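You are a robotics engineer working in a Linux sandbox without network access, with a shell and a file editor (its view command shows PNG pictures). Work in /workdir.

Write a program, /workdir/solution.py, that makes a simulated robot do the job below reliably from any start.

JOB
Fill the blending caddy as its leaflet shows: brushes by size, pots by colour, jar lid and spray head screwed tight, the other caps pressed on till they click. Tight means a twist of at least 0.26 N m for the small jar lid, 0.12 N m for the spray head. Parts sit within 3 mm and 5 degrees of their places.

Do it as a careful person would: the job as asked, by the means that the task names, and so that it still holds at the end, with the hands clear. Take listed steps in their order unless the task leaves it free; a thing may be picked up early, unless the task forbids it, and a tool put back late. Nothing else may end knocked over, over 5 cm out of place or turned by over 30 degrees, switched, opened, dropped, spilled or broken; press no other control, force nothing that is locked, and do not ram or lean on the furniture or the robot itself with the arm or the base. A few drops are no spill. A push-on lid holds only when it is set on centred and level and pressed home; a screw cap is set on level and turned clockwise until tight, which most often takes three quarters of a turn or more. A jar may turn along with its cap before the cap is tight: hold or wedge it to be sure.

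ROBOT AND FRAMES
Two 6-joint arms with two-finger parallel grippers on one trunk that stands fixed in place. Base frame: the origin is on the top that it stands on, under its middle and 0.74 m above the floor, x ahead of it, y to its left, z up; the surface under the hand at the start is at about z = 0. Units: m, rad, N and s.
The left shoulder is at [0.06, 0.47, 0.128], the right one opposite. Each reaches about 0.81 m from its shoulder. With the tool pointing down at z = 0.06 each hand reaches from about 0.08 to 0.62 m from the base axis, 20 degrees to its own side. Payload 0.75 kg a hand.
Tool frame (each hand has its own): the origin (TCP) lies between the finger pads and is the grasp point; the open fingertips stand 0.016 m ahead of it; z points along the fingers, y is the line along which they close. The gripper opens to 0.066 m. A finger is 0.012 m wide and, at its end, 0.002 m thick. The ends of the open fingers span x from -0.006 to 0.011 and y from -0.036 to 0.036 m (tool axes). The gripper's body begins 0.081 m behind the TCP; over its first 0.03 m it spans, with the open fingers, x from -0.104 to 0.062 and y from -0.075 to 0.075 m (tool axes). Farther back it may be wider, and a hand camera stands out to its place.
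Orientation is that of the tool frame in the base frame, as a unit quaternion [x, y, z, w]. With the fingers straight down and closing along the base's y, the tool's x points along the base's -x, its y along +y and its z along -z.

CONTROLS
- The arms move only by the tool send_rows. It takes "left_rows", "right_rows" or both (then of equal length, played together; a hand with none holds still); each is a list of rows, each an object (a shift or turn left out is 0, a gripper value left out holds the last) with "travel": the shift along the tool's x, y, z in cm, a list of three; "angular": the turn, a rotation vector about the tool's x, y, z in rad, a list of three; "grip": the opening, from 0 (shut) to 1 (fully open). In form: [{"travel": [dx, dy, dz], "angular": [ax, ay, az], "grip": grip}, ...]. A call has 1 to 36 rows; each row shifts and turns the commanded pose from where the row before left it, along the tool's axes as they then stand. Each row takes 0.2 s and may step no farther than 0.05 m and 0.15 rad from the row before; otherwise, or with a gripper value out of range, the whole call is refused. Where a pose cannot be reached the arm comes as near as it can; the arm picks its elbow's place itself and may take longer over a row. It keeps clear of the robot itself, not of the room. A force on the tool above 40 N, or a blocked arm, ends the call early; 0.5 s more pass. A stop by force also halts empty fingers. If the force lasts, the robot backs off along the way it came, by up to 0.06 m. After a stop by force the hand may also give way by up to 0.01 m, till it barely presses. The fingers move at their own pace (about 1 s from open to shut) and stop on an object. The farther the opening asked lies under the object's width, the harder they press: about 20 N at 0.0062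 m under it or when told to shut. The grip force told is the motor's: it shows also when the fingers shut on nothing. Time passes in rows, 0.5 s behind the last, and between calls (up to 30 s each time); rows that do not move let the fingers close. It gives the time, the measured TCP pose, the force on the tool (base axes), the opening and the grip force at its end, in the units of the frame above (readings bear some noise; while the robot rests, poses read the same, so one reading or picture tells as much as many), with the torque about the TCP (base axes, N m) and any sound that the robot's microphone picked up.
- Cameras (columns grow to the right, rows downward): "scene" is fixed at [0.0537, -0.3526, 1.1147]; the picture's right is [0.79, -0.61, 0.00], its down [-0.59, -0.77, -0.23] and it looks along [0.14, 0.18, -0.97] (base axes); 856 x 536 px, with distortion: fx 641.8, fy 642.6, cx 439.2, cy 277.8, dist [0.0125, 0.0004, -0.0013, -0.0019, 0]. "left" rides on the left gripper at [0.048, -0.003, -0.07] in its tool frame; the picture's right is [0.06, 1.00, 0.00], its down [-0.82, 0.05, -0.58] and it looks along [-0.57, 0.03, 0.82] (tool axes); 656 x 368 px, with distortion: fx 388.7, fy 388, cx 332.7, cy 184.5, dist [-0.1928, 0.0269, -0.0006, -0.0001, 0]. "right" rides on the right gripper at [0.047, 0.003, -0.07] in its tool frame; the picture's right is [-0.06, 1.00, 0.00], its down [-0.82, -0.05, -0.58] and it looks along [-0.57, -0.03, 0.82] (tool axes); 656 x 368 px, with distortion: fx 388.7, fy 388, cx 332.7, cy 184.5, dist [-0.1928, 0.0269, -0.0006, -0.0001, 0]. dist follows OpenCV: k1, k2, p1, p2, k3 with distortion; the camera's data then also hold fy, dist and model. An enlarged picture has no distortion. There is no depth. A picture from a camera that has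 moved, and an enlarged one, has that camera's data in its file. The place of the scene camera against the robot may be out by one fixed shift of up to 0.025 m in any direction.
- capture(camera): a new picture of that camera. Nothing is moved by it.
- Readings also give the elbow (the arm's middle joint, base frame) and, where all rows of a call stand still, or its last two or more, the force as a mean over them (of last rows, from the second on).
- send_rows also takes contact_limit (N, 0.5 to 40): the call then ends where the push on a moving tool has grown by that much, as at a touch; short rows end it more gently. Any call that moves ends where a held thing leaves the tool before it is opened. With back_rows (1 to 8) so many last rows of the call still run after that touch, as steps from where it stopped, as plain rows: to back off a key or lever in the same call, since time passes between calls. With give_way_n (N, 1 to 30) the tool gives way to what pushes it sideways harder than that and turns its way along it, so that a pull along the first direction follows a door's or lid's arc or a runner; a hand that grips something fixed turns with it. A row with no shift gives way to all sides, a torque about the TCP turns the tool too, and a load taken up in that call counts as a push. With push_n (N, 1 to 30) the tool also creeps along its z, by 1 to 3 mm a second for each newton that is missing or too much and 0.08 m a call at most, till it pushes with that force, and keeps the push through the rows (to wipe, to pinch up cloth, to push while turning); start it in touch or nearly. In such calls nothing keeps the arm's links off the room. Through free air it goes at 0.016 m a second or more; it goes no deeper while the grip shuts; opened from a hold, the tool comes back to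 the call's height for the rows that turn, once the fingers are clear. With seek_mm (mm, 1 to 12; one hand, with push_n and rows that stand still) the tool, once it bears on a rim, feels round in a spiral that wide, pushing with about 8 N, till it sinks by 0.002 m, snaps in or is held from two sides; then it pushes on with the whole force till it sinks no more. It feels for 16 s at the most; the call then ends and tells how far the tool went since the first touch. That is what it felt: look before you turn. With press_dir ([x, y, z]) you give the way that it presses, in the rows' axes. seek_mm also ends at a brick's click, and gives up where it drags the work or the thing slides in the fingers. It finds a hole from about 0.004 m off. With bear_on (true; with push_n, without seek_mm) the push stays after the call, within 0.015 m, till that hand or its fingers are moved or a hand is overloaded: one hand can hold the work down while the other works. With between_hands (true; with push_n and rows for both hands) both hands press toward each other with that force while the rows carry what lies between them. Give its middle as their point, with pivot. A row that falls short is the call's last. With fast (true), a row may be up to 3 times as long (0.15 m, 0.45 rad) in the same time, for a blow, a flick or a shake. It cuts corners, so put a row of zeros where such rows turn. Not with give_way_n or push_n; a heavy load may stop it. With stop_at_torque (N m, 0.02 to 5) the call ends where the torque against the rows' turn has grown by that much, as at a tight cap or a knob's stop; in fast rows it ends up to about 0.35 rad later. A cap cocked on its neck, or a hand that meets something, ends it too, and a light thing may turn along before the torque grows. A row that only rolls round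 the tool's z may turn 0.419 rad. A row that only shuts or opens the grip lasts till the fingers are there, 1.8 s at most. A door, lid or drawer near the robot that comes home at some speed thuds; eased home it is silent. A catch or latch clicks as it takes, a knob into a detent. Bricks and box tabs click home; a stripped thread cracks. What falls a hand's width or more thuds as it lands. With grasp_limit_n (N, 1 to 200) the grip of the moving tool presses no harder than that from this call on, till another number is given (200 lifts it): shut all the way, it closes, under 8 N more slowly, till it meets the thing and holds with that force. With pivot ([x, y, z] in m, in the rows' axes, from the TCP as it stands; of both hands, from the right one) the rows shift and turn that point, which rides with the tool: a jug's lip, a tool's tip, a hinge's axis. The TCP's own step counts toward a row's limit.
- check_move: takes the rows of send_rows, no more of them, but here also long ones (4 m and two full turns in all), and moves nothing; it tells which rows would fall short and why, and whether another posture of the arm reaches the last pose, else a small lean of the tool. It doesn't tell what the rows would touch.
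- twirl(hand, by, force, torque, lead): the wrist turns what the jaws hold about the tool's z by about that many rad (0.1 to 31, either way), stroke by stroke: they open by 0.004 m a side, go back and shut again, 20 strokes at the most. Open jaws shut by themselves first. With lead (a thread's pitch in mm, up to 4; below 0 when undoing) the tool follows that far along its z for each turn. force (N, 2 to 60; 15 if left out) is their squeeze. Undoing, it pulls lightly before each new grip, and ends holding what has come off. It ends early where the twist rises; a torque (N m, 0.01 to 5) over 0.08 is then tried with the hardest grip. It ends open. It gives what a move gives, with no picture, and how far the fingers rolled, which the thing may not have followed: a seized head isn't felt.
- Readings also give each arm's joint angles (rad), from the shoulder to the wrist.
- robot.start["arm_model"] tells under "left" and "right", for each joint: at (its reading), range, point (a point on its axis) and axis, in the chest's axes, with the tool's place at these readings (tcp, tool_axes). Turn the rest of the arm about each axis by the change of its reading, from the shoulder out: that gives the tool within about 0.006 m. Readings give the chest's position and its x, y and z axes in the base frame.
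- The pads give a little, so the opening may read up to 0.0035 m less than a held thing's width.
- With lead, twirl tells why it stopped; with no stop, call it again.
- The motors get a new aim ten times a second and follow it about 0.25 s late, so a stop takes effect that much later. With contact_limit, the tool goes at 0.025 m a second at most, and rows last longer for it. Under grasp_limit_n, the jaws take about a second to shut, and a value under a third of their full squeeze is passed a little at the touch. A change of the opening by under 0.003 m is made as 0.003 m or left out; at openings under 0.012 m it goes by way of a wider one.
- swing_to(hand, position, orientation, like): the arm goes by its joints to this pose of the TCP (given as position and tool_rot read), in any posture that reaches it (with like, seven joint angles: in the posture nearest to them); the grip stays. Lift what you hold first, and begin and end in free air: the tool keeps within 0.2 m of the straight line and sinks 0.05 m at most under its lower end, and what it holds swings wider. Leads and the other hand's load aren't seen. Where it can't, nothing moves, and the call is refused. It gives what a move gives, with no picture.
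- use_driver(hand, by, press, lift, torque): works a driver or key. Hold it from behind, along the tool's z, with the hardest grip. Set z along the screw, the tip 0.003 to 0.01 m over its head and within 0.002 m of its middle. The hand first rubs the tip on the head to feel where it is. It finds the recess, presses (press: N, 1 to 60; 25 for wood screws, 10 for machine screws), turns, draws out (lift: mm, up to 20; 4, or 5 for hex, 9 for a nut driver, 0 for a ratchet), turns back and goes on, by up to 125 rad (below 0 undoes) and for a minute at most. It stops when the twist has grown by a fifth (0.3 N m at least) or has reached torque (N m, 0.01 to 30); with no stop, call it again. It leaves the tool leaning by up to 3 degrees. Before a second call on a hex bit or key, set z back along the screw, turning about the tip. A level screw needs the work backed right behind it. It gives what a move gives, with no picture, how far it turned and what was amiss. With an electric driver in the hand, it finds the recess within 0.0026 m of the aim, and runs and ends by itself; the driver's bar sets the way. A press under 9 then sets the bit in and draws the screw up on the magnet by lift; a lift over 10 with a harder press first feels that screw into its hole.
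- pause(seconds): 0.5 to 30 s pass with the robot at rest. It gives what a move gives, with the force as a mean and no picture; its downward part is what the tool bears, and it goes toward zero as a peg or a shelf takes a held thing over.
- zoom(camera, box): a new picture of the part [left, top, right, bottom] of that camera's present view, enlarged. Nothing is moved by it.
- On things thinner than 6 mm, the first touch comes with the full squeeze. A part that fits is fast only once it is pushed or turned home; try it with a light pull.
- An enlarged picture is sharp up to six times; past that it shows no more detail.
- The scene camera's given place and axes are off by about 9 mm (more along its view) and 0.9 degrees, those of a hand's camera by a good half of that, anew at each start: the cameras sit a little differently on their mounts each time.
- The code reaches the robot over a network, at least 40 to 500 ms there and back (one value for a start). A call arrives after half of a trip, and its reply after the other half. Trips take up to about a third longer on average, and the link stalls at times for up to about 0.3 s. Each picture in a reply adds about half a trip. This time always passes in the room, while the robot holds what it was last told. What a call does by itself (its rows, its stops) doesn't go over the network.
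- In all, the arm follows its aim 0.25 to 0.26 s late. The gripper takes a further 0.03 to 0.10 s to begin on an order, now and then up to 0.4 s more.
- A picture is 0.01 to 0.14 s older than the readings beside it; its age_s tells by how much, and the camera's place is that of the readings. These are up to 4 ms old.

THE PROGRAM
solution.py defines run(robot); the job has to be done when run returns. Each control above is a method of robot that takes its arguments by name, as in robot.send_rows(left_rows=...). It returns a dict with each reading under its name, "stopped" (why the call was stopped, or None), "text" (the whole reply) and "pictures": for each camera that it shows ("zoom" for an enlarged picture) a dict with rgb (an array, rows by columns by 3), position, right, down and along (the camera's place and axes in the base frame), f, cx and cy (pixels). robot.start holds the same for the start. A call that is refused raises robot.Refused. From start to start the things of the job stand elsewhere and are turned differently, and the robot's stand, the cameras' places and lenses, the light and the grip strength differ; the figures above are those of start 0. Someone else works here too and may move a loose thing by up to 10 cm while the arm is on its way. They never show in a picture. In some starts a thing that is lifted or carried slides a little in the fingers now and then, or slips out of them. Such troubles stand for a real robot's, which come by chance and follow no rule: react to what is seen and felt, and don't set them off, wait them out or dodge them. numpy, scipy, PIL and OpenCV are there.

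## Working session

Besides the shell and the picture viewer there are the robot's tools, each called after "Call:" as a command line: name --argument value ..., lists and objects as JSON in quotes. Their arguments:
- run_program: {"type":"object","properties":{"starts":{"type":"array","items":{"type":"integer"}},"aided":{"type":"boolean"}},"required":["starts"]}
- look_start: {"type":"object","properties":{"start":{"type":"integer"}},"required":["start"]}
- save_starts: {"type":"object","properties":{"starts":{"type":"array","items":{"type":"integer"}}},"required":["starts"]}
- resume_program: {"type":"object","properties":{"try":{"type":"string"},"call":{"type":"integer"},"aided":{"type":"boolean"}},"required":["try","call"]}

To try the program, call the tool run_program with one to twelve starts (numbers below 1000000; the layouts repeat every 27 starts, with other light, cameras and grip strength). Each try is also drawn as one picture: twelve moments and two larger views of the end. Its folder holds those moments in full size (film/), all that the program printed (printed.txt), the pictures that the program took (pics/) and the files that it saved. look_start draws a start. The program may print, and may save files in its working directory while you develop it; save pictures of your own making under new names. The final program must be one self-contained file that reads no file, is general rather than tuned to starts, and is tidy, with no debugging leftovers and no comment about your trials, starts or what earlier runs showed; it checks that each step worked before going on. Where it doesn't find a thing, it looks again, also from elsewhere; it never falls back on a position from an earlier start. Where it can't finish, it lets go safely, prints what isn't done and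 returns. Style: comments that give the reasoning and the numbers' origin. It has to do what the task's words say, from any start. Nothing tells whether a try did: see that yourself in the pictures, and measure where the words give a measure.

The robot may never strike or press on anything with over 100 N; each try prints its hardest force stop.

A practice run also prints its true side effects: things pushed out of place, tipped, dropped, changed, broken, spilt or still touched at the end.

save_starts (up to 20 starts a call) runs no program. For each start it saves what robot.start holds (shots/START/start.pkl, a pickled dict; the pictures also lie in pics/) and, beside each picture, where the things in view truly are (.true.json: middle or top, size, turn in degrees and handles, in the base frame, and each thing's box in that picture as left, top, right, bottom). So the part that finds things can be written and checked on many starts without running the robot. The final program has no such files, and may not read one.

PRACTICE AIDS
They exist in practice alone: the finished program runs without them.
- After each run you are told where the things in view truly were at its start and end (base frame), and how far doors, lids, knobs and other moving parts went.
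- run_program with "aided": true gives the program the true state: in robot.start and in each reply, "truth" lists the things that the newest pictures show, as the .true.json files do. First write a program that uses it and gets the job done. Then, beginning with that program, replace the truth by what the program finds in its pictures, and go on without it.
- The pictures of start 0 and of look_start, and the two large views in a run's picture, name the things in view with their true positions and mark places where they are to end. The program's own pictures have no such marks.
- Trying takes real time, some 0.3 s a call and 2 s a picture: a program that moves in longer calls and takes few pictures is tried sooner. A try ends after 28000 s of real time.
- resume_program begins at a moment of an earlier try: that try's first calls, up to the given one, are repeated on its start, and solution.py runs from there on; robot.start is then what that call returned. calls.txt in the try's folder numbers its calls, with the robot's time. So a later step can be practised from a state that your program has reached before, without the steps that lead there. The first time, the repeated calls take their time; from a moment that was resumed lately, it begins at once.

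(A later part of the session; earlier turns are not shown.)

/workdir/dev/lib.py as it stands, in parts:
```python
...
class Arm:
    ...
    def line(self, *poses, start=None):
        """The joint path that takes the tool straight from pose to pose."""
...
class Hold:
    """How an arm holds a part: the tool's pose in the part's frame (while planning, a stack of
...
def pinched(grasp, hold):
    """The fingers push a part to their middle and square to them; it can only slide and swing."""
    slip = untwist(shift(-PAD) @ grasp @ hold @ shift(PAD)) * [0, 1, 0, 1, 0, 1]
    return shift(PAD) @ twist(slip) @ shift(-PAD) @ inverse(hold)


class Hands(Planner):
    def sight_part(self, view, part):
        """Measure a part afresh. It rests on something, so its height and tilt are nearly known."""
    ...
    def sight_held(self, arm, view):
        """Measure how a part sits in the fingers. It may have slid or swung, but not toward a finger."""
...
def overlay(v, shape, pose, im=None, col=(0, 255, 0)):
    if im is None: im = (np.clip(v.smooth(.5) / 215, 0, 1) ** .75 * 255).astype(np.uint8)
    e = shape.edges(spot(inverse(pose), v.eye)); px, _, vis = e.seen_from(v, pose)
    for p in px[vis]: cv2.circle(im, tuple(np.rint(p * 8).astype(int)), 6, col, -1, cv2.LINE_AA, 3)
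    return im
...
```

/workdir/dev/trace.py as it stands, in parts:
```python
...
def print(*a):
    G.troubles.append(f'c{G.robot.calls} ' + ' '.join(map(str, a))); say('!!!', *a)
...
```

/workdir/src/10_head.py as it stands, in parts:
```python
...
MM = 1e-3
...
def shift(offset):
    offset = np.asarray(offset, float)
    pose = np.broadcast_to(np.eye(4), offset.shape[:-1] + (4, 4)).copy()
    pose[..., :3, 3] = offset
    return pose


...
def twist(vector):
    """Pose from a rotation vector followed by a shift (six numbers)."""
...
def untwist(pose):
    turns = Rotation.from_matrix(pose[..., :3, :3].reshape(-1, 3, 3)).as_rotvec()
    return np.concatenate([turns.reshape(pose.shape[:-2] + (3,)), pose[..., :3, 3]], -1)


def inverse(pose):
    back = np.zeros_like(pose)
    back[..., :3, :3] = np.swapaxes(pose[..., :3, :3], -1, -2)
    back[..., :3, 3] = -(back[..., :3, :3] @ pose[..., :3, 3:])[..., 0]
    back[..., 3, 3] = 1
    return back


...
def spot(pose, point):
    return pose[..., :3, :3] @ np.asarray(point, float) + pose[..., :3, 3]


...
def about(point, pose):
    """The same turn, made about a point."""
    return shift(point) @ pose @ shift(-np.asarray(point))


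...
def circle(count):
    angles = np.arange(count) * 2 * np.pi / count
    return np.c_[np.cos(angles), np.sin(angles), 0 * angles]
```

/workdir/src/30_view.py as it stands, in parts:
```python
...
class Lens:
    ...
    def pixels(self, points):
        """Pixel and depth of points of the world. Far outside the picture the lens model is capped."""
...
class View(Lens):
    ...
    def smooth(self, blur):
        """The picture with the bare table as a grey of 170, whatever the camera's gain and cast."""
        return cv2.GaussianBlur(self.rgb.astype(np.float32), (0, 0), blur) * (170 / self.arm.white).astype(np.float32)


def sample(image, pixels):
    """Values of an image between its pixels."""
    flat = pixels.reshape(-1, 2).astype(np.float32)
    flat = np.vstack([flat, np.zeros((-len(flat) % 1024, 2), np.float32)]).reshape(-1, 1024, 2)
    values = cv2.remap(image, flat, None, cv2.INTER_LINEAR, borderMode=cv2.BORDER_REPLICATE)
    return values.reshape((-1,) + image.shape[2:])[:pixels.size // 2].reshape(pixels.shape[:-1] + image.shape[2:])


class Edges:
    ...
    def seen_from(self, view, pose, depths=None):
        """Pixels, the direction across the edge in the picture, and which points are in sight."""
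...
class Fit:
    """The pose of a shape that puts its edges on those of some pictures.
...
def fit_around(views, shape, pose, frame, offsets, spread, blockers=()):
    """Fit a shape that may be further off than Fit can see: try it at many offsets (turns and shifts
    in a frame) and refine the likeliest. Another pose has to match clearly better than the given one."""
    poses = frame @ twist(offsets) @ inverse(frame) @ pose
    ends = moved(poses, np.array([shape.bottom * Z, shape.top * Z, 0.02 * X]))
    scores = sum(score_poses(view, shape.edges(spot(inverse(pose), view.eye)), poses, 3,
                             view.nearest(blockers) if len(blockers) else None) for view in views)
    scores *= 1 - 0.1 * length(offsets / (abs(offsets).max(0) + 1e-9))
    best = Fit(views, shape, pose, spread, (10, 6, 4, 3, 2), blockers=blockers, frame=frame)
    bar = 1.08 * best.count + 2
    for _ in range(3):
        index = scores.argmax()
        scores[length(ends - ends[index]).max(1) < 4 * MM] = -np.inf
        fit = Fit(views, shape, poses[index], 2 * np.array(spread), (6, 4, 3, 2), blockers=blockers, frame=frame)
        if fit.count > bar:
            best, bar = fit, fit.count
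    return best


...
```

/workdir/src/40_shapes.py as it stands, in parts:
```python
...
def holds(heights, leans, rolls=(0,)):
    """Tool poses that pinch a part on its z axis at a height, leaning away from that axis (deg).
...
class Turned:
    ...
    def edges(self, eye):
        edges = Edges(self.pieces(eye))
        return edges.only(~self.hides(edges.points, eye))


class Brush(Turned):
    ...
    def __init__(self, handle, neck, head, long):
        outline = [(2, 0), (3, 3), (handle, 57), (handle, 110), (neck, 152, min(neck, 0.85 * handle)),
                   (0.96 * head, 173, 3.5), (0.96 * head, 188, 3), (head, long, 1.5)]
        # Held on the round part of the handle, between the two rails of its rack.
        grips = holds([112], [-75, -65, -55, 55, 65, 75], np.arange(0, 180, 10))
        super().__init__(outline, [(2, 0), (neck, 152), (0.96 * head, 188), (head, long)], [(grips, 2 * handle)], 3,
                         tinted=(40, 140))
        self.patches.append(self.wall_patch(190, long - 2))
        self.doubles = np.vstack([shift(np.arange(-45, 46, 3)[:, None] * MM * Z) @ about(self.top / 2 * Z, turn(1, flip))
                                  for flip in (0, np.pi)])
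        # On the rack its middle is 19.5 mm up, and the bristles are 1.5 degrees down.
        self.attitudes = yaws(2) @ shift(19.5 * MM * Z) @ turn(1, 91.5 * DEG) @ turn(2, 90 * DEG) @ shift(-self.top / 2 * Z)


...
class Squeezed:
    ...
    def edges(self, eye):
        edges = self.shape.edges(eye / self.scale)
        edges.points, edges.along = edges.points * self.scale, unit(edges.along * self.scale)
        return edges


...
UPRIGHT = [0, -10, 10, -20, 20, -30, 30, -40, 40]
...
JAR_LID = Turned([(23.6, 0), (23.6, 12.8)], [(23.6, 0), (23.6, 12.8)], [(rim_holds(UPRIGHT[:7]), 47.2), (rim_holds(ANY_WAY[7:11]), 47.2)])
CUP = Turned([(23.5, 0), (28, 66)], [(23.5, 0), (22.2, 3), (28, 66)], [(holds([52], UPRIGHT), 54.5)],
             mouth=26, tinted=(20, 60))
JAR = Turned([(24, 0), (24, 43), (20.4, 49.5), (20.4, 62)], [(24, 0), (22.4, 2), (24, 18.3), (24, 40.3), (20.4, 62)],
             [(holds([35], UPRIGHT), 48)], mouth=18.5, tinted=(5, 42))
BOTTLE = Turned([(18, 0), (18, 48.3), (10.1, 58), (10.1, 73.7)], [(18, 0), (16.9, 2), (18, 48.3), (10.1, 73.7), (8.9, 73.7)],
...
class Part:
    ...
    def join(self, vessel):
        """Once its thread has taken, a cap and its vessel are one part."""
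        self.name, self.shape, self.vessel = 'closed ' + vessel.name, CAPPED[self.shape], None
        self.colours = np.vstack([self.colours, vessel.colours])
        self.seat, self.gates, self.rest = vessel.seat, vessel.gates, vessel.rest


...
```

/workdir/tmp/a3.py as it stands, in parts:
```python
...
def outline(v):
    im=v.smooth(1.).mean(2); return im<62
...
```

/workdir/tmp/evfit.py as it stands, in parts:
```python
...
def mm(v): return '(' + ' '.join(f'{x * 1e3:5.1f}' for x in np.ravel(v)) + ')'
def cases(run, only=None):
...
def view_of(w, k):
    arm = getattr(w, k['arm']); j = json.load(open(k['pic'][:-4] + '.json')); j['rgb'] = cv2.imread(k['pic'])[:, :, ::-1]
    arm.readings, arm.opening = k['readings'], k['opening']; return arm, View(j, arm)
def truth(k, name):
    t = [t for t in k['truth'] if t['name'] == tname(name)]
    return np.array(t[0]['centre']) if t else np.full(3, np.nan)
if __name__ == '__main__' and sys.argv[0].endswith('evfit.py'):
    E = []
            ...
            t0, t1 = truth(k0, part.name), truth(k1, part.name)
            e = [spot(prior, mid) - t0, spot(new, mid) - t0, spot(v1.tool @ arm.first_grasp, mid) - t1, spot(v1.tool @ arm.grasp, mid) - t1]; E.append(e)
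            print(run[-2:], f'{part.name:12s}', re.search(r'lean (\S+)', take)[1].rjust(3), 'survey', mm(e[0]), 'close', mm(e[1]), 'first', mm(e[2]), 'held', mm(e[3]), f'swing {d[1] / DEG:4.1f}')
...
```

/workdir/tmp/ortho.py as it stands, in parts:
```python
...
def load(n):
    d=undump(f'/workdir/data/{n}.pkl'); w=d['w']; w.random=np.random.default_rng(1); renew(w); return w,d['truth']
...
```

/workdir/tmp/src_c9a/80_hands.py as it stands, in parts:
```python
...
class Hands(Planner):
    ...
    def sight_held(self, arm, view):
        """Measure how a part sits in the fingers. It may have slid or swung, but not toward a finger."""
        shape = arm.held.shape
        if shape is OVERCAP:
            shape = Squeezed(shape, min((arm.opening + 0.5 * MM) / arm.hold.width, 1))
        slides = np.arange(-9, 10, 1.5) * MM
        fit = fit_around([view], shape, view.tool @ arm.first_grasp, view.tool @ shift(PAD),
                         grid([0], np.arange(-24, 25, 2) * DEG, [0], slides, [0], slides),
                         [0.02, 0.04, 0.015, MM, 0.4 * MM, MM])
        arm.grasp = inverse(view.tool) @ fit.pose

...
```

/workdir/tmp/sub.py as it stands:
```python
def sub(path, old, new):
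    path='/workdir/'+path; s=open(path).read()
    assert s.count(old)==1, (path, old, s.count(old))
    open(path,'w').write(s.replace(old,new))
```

View /workdir/tmp/m.png

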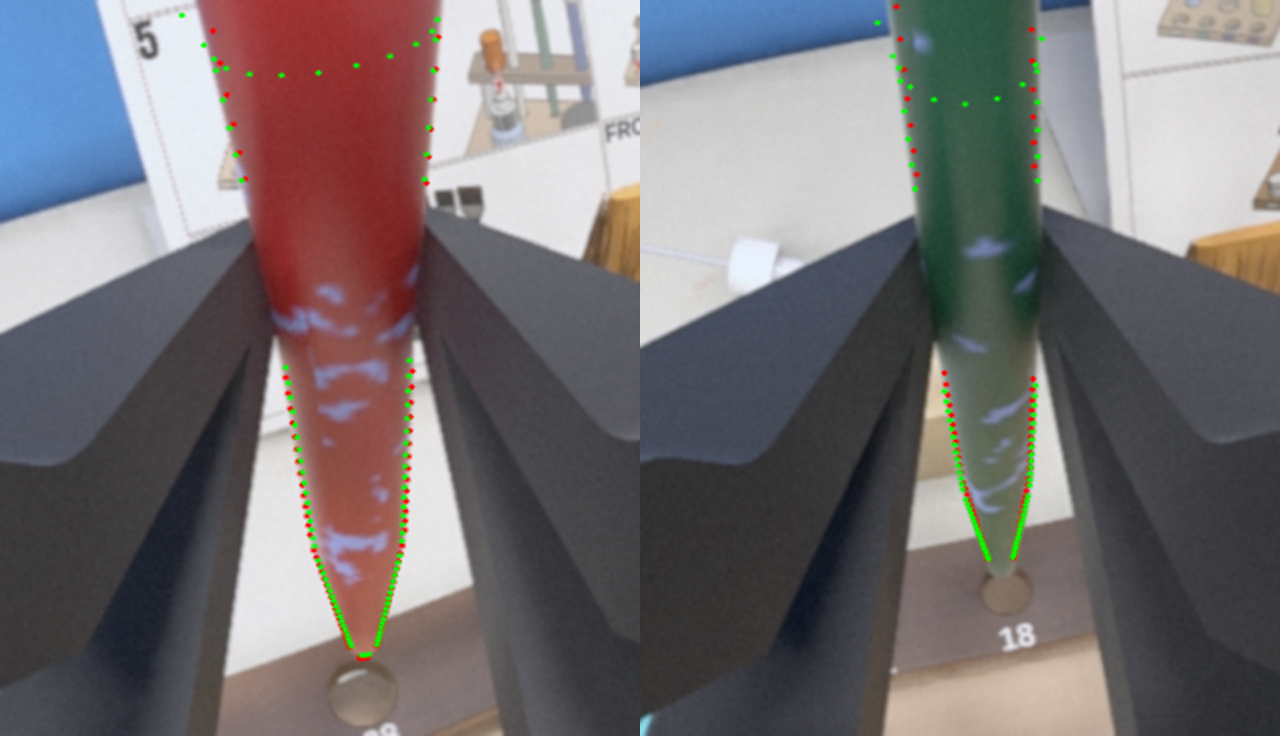

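```bash
cd /workdir/tmp && cat > e1.py <<'E'
from sub import sub
sub('src/40_shapes.py', "[(2, 0), (neck, 152), (0.96 * head, 188), (head, long)]", "[(2, 0), (3, 3), (neck, 152), (0.96 * head, 188), (head, long)]")
sub('src/30_view.py', '''    bar = 1.08 * best.count + 2
''', '''    bar = 1.1 * best.count * best.share + 2
''')
sub('src/30_view.py', '''        if fit.count > bar:
            best, bar = fit, fit.count
''', '''        if fit.count * fit.share > bar:
            best, bar = fit, fit.count * fit.share
''')
E
python3 e1.py; cd ..; python3 build.py dev/trace.py; cd tmp; cat > e2.py <<'E'
from evfit import *
ims=[]
for run in range(4):
  for w, part, (k0, k1), mv, tn, take in cases(f'046_start{run}', 'brush'):
    prior = part.pose; old = shift(mv) @ about(prior[:3, 3], twist(np.r_[tn, 0, 0, 0])) @ prior
    arm, v = view_of(w, k0); new = w.sight_part(v, part)
    arm, v = view_of(w, k1); arm.held = part; arm.hold = Hold(arm, None, .015, 0); first = k1['first']
    arm.first_grasp = arm.grasp = pinched(first @ inverse(old) @ new, inverse(first))
    w.sight_held(arm, v)
    print(run, part.name, mm(untwist(inverse(arm.first_grasp) @ arm.grasp)[3:]), end=' | ')
    c = np.clip(v.pixels(spot(v.tool @ arm.grasp, 0 * Z))[0].astype(int), [40, 50], [616, 348])
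    im = (np.clip(v.smooth(.5) / 215, 0, 1) ** .7 * 255).astype(np.uint8)[c[1]-50:c[1]+20, c[0]-30:c[0]+30]
    im = cv2.resize(im, None, fx=4, fy=4, interpolation=cv2.INTER_CUBIC)
    for g, col in ((arm.first_grasp, (255,0,0)), (arm.grasp, (0,255,0))):
        pose = v.tool @ g; px, _, vis = part.shape.edges(spot(inverse(pose), v.eye)).seen_from(v, pose)
        for p in px[vis]: cv2.circle(im, tuple(np.rint((p - c + [30.5, 50.5]) * 4).astype(int)), 1, col, -1)
    ims.append(im)
ims += [0*ims[0]]*2
cv2.imwrite('m.png', np.vstack([np.hstack(ims[i:i+6]) for i in range(0,18,6)])[:,:,::-1])
E
OMP_NUM_THREADS=1 python3 e2.py
```

```text
0 black brush (  0.2   1.1  -0.1) | 1 black brush ( -0.2   0.9  -0.1) | 1 red brush ( -0.2  -0.8  -4.4) | 1 blue brush (  1.0   4.3  -0.8) | 1 green brush ( -0.5   0.1   0.0) | 1 white brush ( -0.2   0.4  -3.3) | 2 black brush ( -0.4   0.3  -0.2) | 2 red brush (  1.0   0.7  -0.3) | 2 blue brush (  0.5   0.2   0.0) | 2 green brush (  0.4   0.3   0.2) | 2 white brush (  0.9   0.4   0.1) | 3 black brush ( -0.1   0.8   0.9) | 3 red brush (  0.4  -0.2   0.5) | 3 blue brush (  0.3   0.1  -0.6) | 3 green brush (  0.2   0.8  -0.2) | 3 white brush ( -0.3   0.1   0.4) | 
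```

View /workdir/tmp/m.png

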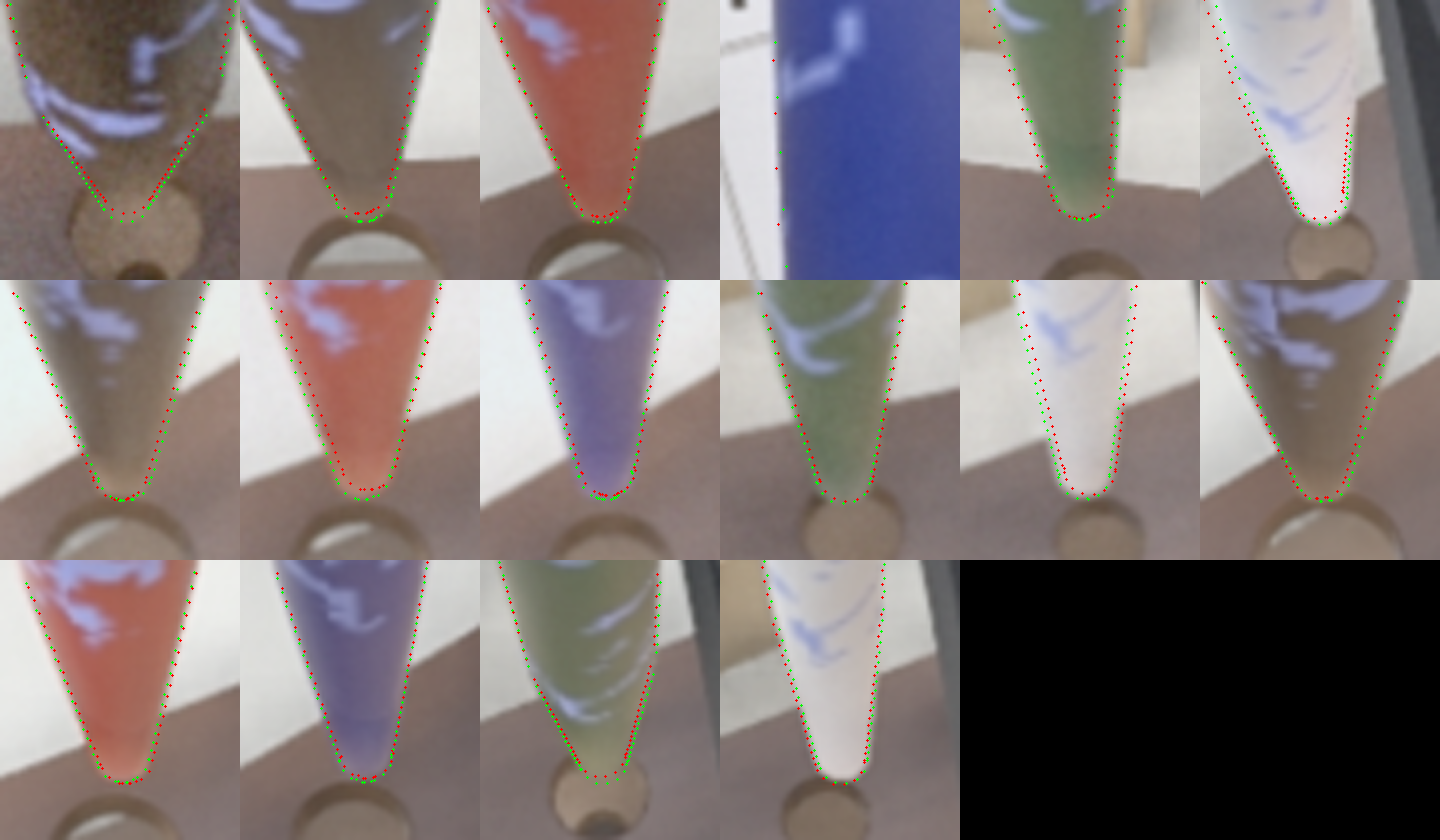

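```bash
cd /workdir/tmp && cat > e1.py <<'E'
from sub import sub
sub('src/30_view.py', "bar = 1.1 * best.count * best.share + 2", "bar = 1.25 * best.count * best.share + 2")
sub('src/80_hands.py', "[0.02, 0.04, 0.015, MM, 0.4 * MM, MM])", "np.r_[np.minimum([0.015, 0.025, 0.015], MM / arm.held.shape.reach), MM, 0.4 * MM, MM])")
E
python3 e1.py; cd ..; python3 build.py dev/trace.py; cd tmp; export OMP_NUM_THREADS=1
python3 - <<'E'
import re
s=open('evfit.py').read()
s=s.replace("e = [spot(prior","off = w.caddy[:3, 3] - CT[run]; t0, t1 = t0 + off, t1 + off\n            e = [spot(prior")
s=s.replace("    E = []\n","    E = []; CT = {}\n    for run in sys.argv[2:]: CT[run] = np.array([t['centre'] for k in pickle.load(open(f'/workdir/runs/{run}/kept.pkl', 'rb')) for t in k['truth'] if t['name'] == 'blending caddy'][0]) * [1, 1, 0]\n")
open('evfit.py','w').write(s)
E
(LIB=lib_old python3 evfit.py 'bridge|cup|jar$|bottle|pot|lid' 046_start{1,2,3} > o1.txt 2>&1 &) ; python3 evfit.py 'bridge|cup|jar$|bottle|pot|lid' 046_start{1,2,3} | grep -v nan; sleep 3; grep "jar  \|bottle\|mean\|std" o1.txt
```

```text
t1 bridge       -15 survey (  1.2   0.8  -0.3) close (  1.1   0.4  -0.3) first (  0.2   0.7  -0.7) held ( -0.4   0.7  -0.6) swing  0.2
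t1 cup          -40 survey ( -1.2   2.5   1.3) close ( -2.0   2.3  -1.1) first ( -0.1  -0.9   0.7) held ( -1.4  -0.3  -1.3) swing -0.3
t1 jar          -40 survey ( -3.3   1.0  -0.4) close ( -2.4   1.3  -0.4) first (  0.5   0.1   0.1) held (  1.1  -0.1   0.4) swing  0.0
t1 bottle       -30 survey ( -2.3   2.7  -1.5) close ( -1.9   2.3  -1.8) first ( -0.3  -0.2  -0.2) held ( -0.4  -0.5   0.1) swing -0.4
t1 purple pot   -20 survey ( -2.3  -1.0   1.3) close ( -2.5  -0.8   1.0) first (  1.3   0.3   0.3) held (  1.2  -0.1   0.1) swing  0.2
t1 blue pot       0 survey (  0.0  -1.6  -1.2) close ( -0.4  -1.2  -0.8) first ( -0.1  -0.4   0.6) held ( -0.5  -0.2   0.7) swing  0.4
t1 teal pot     -20 survey ( -2.7  -0.5   0.2) close ( -2.4  -0.7   0.2) first (  0.2   0.1   1.0) held ( -0.6   0.0   0.6) swing  0.4
t1 white pot    -10 survey ( -1.7   0.1   0.8) close ( -1.8  -0.2   0.7) first ( -0.4  -0.7   0.5) held ( -0.8  -0.9  -0.0) swing  0.1
t1 teal lid      30 survey ( -1.0   1.4  -0.6) close ( -0.5   1.3  -1.1) first ( -0.5   0.7  -0.5) held (  0.0  -0.1   0.7) swing -0.5
t1 white lid    -20 survey ( -3.1   0.8  -0.1) close ( -2.6   0.5  -0.4) first ( -0.3  -0.7  -0.8) held ( -0.6  -0.9   0.5) swing  2.4
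t2 bridge         0 survey (  0.4  -0.1  -0.7) close (  0.3   0.4  -0.1) first (  0.6   0.9  -0.7) held (  0.4   0.4  -0.5) swing -0.0
t2 cup          -10 survey ( -0.4  -0.2  -0.2) close ( -0.4  -0.0   0.3) first ( -2.0   0.3   0.3) held ( -1.4   0.5  -2.5) swing  1.7
t2 jar          -30 survey (  0.8  -0.2  -0.2) close (  0.9  -0.3  -1.0) first ( -0.8   1.4  -1.0) held (  0.5   0.3   1.6) swing  0.6
t2 bottle       -10 survey (  1.2  -0.7  -0.4) close (  1.0  -0.4  -0.6) first ( -0.1   0.6   0.8) held (  0.5  -0.1   0.3) swing -0.2
t3 bridge       -15 survey (  1.0  -0.2  -1.2) close (  1.0   0.5  -0.8) first (  0.7   0.2  -0.6) held (  0.8   0.2  -0.1) swing  0.2
t3 cup          -20 survey ( -0.4  -0.2   1.8) close ( -0.1   0.4  -0.4) first (  1.6  -1.2  -1.4) held (  0.0  -0.3  -1.7) swing -0.1
t3 jar          -30 survey ( -0.8   0.3   0.3) close ( -1.2  -0.3  -0.5) first ( -0.4   1.2  -2.1) held ( -0.6   2.2  -7.8) swing -2.6
t3 bottle       -30 survey ( -0.4   0.8   0.7) close ( -0.0   0.7  -0.1) first ( -1.2   0.5  -0.9) held ( -0.2  -0.4   1.0) swing  0.4
t3 purple pot    10 survey ( -0.6  -0.4   0.7) close ( -1.0  -0.9   0.7) first ( -0.7   0.1   0.1) held ( -0.0  -0.1   0.2) swing  0.1
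t3 blue pot       0 survey ( -0.6  -1.1  -0.8) close ( -0.2  -0.8  -0.3) first (  0.3  -0.0   0.2) held (  0.1  -0.1  -0.1) swing  0.3
t3 teal pot     -20 survey ( -0.9  -0.1   0.1) close ( -0.8   0.1   0.2) first (  0.5  -0.6  -0.4) held (  2.0  -1.9   1.0) swing  6.9
t3 white pot    -10 survey ( -0.8  -0.3  -0.0) close ( -0.2  -0.1  -0.0) first (  1.0  -0.6  -0.4) held (  0.5   0.1   0.1) swing -2.0
t3 teal lid     -10 survey ( -0.0  -0.4  -0.7) close ( -0.2  -0.2  -0.7) first (  0.1  -0.5  -1.1) held ( -0.3  -1.0  -1.4) swing -1.2
t3 white lid    -20 survey ( -1.2   0.3   0.4) close ( -0.6  -0.5   0.0) first (  0.2   0.2  -1.9) held (  0.1  -0.2  -1.8) swing  0.0
mean ( -0.8   0.1  -0.0  -0.7   0.2  -0.3   0.0   0.1  -0.3  -0.0  -0.1  -0.4) 
std  (  1.3   1.0   0.8   1.1   0.9   0.6   0.8   0.7   0.8   0.8   0.7   1.8)
t1 jar          -40 survey ( -3.3   1.0  -0.4) close ( -2.5   1.1  -0.2) first (  0.5   0.1   0.1) held (  0.7  -0.4   2.6) swing -0.1
t1 bottle       -30 survey ( -2.3   2.7  -1.5) close ( -2.1   2.4  -1.0) first ( -0.3  -0.2  -0.2) held ( -0.4  -0.5   0.8) swing -0.4
t2 jar          -30 survey (  0.8  -0.2  -0.2) close (  1.0   0.0  -1.3) first ( -0.8   1.4  -1.0) held (  0.5   0.3   1.9) swing  0.6
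t2 bottle       -10 survey (  1.2  -0.7  -0.4) close (  1.0  -0.2   0.4) first ( -0.1   0.6   0.8) held (  0.8  -0.1   0.9) swing -0.3
t3 jar          -30 survey ( -0.8   0.3   0.3) close ( -1.2  -0.1  -1.3) first ( -0.4   1.2  -2.1) held ( -0.5   2.2  -7.9) swing -2.6
t3 bottle       -30 survey ( -0.4   0.8   0.7) close ( -0.4   0.9   0.7) first ( -1.2   0.5  -0.9) held ( -0.2  -0.3   1.1) swing  0.4
mean ( -0.8   0.1  -0.0  -0.7   0.2  -0.3   0.0   0.1  -0.3   0.0  -0.2  -0.1) 
std  (  1.3   1.0   0.8   1.1   0.9   0.7   0.8   0.7   0.8   0.7   0.7   1.9)
```

```bash
cd /workdir/tmp && cat > e2.py <<'E'
from evfit import *
ims=[]
F=[]
_i=Fit.__init__
def _n(self,*a,**k): _i(self,*a,**k); F.append(self)
Fit.__init__=_n
for run, only in (('046_start3', '^jar$|teal pot|jar lid'), ('046_start2', '^jar$|cup'), ('046_start1', 'white lid')):
  for w, part, (k0, k1), mv, tn, take in cases(run, only):
    arm, v = view_of(w, k1); arm.held = part; arm.hold = Hold(arm, None, .015, 0); arm.first_grasp = arm.grasp = k1['first']; F.clear()
    w.sight_held(arm, v)
    print(part.name, ' | '.join(f'{f.count:.0f}/{len(f.hits)} g {f.growth*1e3:.2f} ' + mm(untwist(inverse(v.tool @ k1['first']) @ f.pose)[3:]) for f in F))
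    im = overlay(v, part.shape, v.tool @ k1['first'], None, (255,0,0)); im = overlay(v, part.shape, v.tool @ arm.grasp, im)
    ims.append(cv2.resize(im[:, 150:510], None, fx=1.4, fy=1.4, interpolation=cv2.INTER_CUBIC))
ims += [0*ims[0]]*3
cv2.imwrite('m.png', np.vstack([np.hstack(ims[:3]), np.hstack(ims[3:6])])[:,:,::-1])
E
OMP_NUM_THREADS=1 python3 e2.py
```

```text
jar 42/104 g 0.55 (  0.0   0.5   1.7) | 73/118 g -0.03 (  2.2  -1.8  -5.7) | 60/116 g 0.21 ( -1.8  -0.7  -3.1) | 53/106 g -0.20 ( -1.9   0.0   2.2)
jar lid 55/55 g 0.33 ( -0.4   0.4   0.9) | 55/55 g 0.01 ( -0.2   0.4   2.1) | 46/56 g 0.04 ( -1.2   0.5   1.8) | 56/56 g -0.10 (  0.2   0.4   2.9)
teal pot 70/75 g 0.04 (  0.3   0.4   0.0) | 70/75 g 0.04 (  0.3   0.5   0.0) | 71/76 g 0.13 (  3.3   0.5  -0.6) | 130/139 g 0.08 ( -4.6   0.1   1.5)
cup 109/132 g 0.35 ( -1.5  -0.2  -2.8) | 108/129 g 0.46 ( -1.5  -0.2  -3.2) | 108/129 g 0.49 ( -1.4  -0.2  -3.3) | 61/125 g -0.22 ( -5.2  -0.2  -2.1)
jar 50/116 g 0.00 ( -1.8  -0.9  -0.3) | 74/116 g 0.10 ( -2.1  -0.3   2.6) | 51/116 g 0.15 ( -1.9  -0.8  -0.8) | 43/115 g 0.04 (  1.7  -0.5  -3.7)
white lid 42/50 g 0.06 (  0.4   0.4   0.3) | 43/51 g 0.11 (  1.3   0.5  -0.8) | 41/49 g 0.06 (  2.5   0.6  -0.2) | 63/71 g -0.02 ( -0.1   0.4   1.3)
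```

View /workdir/tmp/m.png

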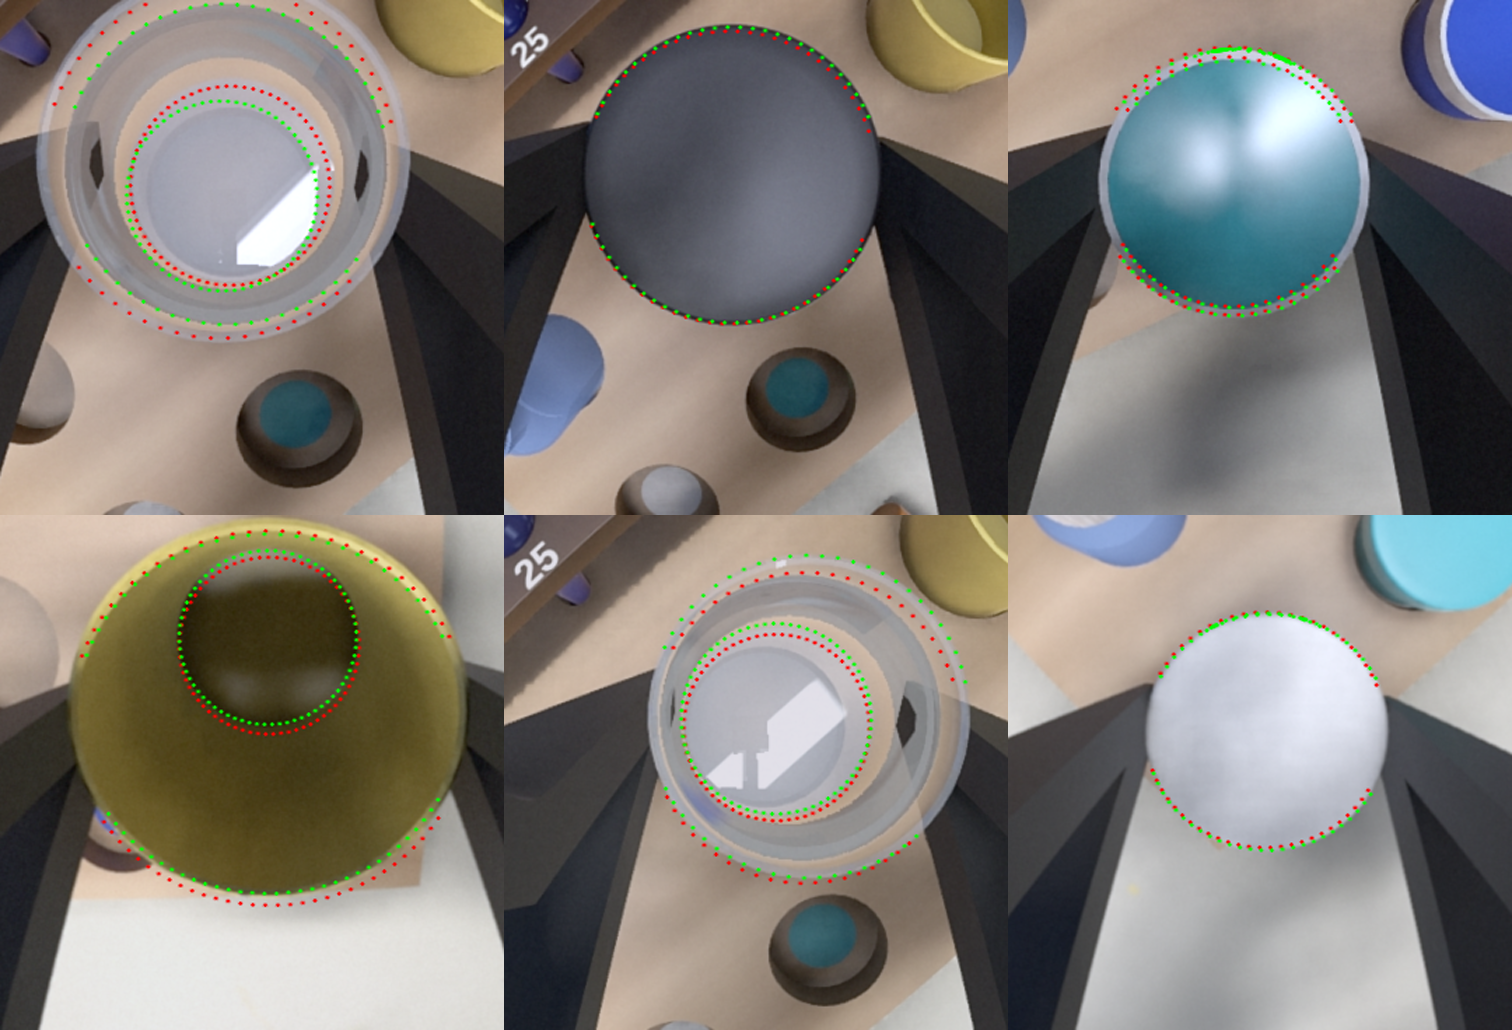

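```bash
cd /workdir/tmp && cat > e2.py <<'E'
from evfit import *
import matplotlib; matplotlib.use('Agg'); import matplotlib.pyplot as plt
E
python3 e2.py 2>&1 | tail -1; cat > e2.py <<'E'
from evfit import *
rows=[]
for only, zs in (('^jar$', 62), ('cup', 66), ('^bottle', 73.7)):
  row=[]
  for run in (1,2,3):
   for w, part, (k0, k1), mv, tn, take in cases(f'046_start{run}', only):
    arm, v0 = view_of(w, k0); p0 = w.sight_part(v0, part)
    arm, v = view_of(w, k1); pose = v.tool @ k1['first']
    off = w.caddy[:3, 3] - np.array([t['centre'] for t in k1['truth'] if t['name'] == 'blending caddy'][0]) * [1, 1, 0]
    pose = shift(truth(k1, part.name) + off - spot(pose, part.shape.top / 2 * Z)) @ pose
    for vv, pp in ((v0, p0), (v, pose)):
        R = part.shape.outline[-1, 0] / MM; rs = np.arange(R - 6, R + 4, 0.05); pts = rs[:, None, None] * MM * circle(240) + zs * MM * Z
        px = vv.pixels(spot(pp, 0 * Z) + pts @ pp[:3, :3].T)[0]
        im = (np.clip(sample(vv.smooth(.4), px) / 215, 0, 1) ** .8 * 255).astype(np.uint8).copy()
        for r in range(int(R - 5), int(R + 4)):
            y = int((r - rs[0]) / .05); cv2.line(im, (0, y), (8, y), (255, 0, 0)); cv2.putText(im, str(r), (10, y + 4), 0, .35, (255, 0, 0))
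        row.append(im[:200])
  rows.append(np.hstack(row))
cv2.imwrite('m.png', np.vstack(rows)[:,:,::-1])
E
OMP_NUM_THREADS=1 python3 e2.py
```

```text
ModuleNotFoundError: No module named 'matplotlib'
```

View /workdir/tmp/m.png

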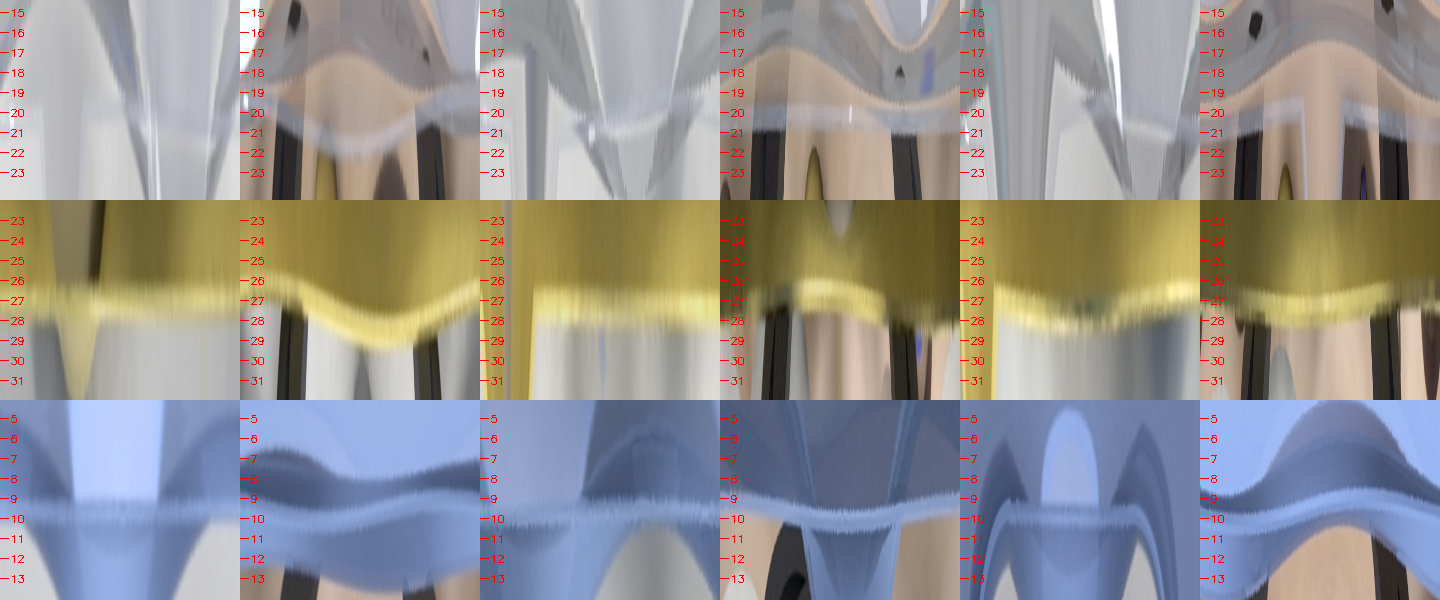

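```bash
cd /workdir/tmp && cat > e1.py <<'E'
from sub import sub
sub('src/30_view.py', "bar = 1.25 * best.count * best.share + 2", "least, bar = best.count + 2, best.share + 0.15")
sub('src/30_view.py', '''        if fit.count * fit.share > bar:
            best, bar = fit, fit.count * fit.share
''', '''        if fit.count > least and fit.share > bar:
            best, bar = fit, fit.share
''')
sub('src/40_shapes.py', '''[(23.5, 0), (22.2, 3), (28, 66)], [(holds([52], UPRIGHT), 54.5)],
             mouth=26,''', '''[(23.5, 0), (22.2, 3), (28, 66), (26.5, 66)], [(holds([52], UPRIGHT), 54.5)],
             mouth=26.2,''')
sub('src/40_shapes.py', '''(20.4, 49.5), (20.4, 62)], [(24, 0), (22.4, 2), (24, 18.3), (24, 40.3), (20.4, 62)],
             [(holds([35], UPRIGHT), 48)], mouth=18.5,''', '''(21, 49.5), (21, 62)], [(24, 0), (22.4, 2), (24, 18.3), (24, 40.3), (21, 62), (19.6, 62)],
             [(holds([35], UPRIGHT), 48)], mouth=19.3,''')
E
python3 e1.py; cd ..; python3 build.py dev/trace.py; cd tmp; export OMP_NUM_THREADS=1;  (python3 evfit.py 'brush' 046_start{0,1,2,3} > o1.txt &) ; python3 evfit.py 'cup|jar$|teal pot|white lid' 046_start{1,2,3} | grep -v nan; sleep 4; cut -c1-20,66- o1.txt
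```

```text
t1 cup          -40 survey ( -1.2   2.5   1.3) close ( -2.1   2.5  -0.4) first ( -0.1  -0.9   0.7) held ( -0.9  -0.4  -0.2) swing  0.2
t1 jar          -40 survey ( -3.3   1.0  -0.4) close ( -2.2   1.3  -0.6) first (  0.5   0.1   0.1) held (  0.5  -0.1   1.2) swing  0.5
t1 teal pot     -20 survey ( -2.7  -0.5   0.2) close ( -2.4  -0.7   0.2) first (  0.2   0.1   1.0) held ( -0.6   0.0   0.6) swing  0.4
t1 white lid    -20 survey ( -3.1   0.8  -0.1) close ( -2.6   0.5  -0.4) first ( -0.3  -0.7  -0.8) held ( -0.8  -0.7  -0.5) swing -0.4
t2 cup          -10 survey ( -0.4  -0.2  -0.2) close ( -0.4  -0.2  -0.4) first ( -2.0   0.3   0.3) held ( -0.2   0.4  -0.1) swing  0.5
t2 jar          -30 survey (  0.8  -0.2  -0.2) close (  0.4   0.0  -1.0) first ( -0.8   1.4  -1.0) held ( -0.1   0.8  -0.9) swing  1.7
t3 cup          -20 survey ( -0.4  -0.2   1.8) close ( -0.6   0.4   0.6) first (  1.6  -1.2  -1.4) held (  0.0  -0.3  -1.0) swing  0.1
t3 jar          -30 survey ( -0.8   0.3   0.3) close ( -0.5  -0.0  -0.1) first ( -0.4   1.2  -2.1) held ( -0.4   1.2  -1.7) swing -1.3
t3 teal pot     -20 survey ( -0.9  -0.1   0.1) close ( -0.8   0.1   0.2) first (  0.5  -0.6  -0.4) held (  0.0  -0.8  -0.4) swing  0.1
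t3 white lid    -20 survey ( -1.2   0.3   0.4) close ( -0.6  -0.5   0.0) first (  0.2   0.2  -1.9) held (  0.1  -0.2  -1.8) swing  0.0
mean ( -1.3   0.3   0.3  -1.2   0.4  -0.2  -0.0  -0.0  -0.5  -0.2  -0.0  -0.5) 
std  (  1.3   0.8   0.7   1.0   0.9   0.4   0.9   0.8   1.0   0.4   0.6   0.9)
```

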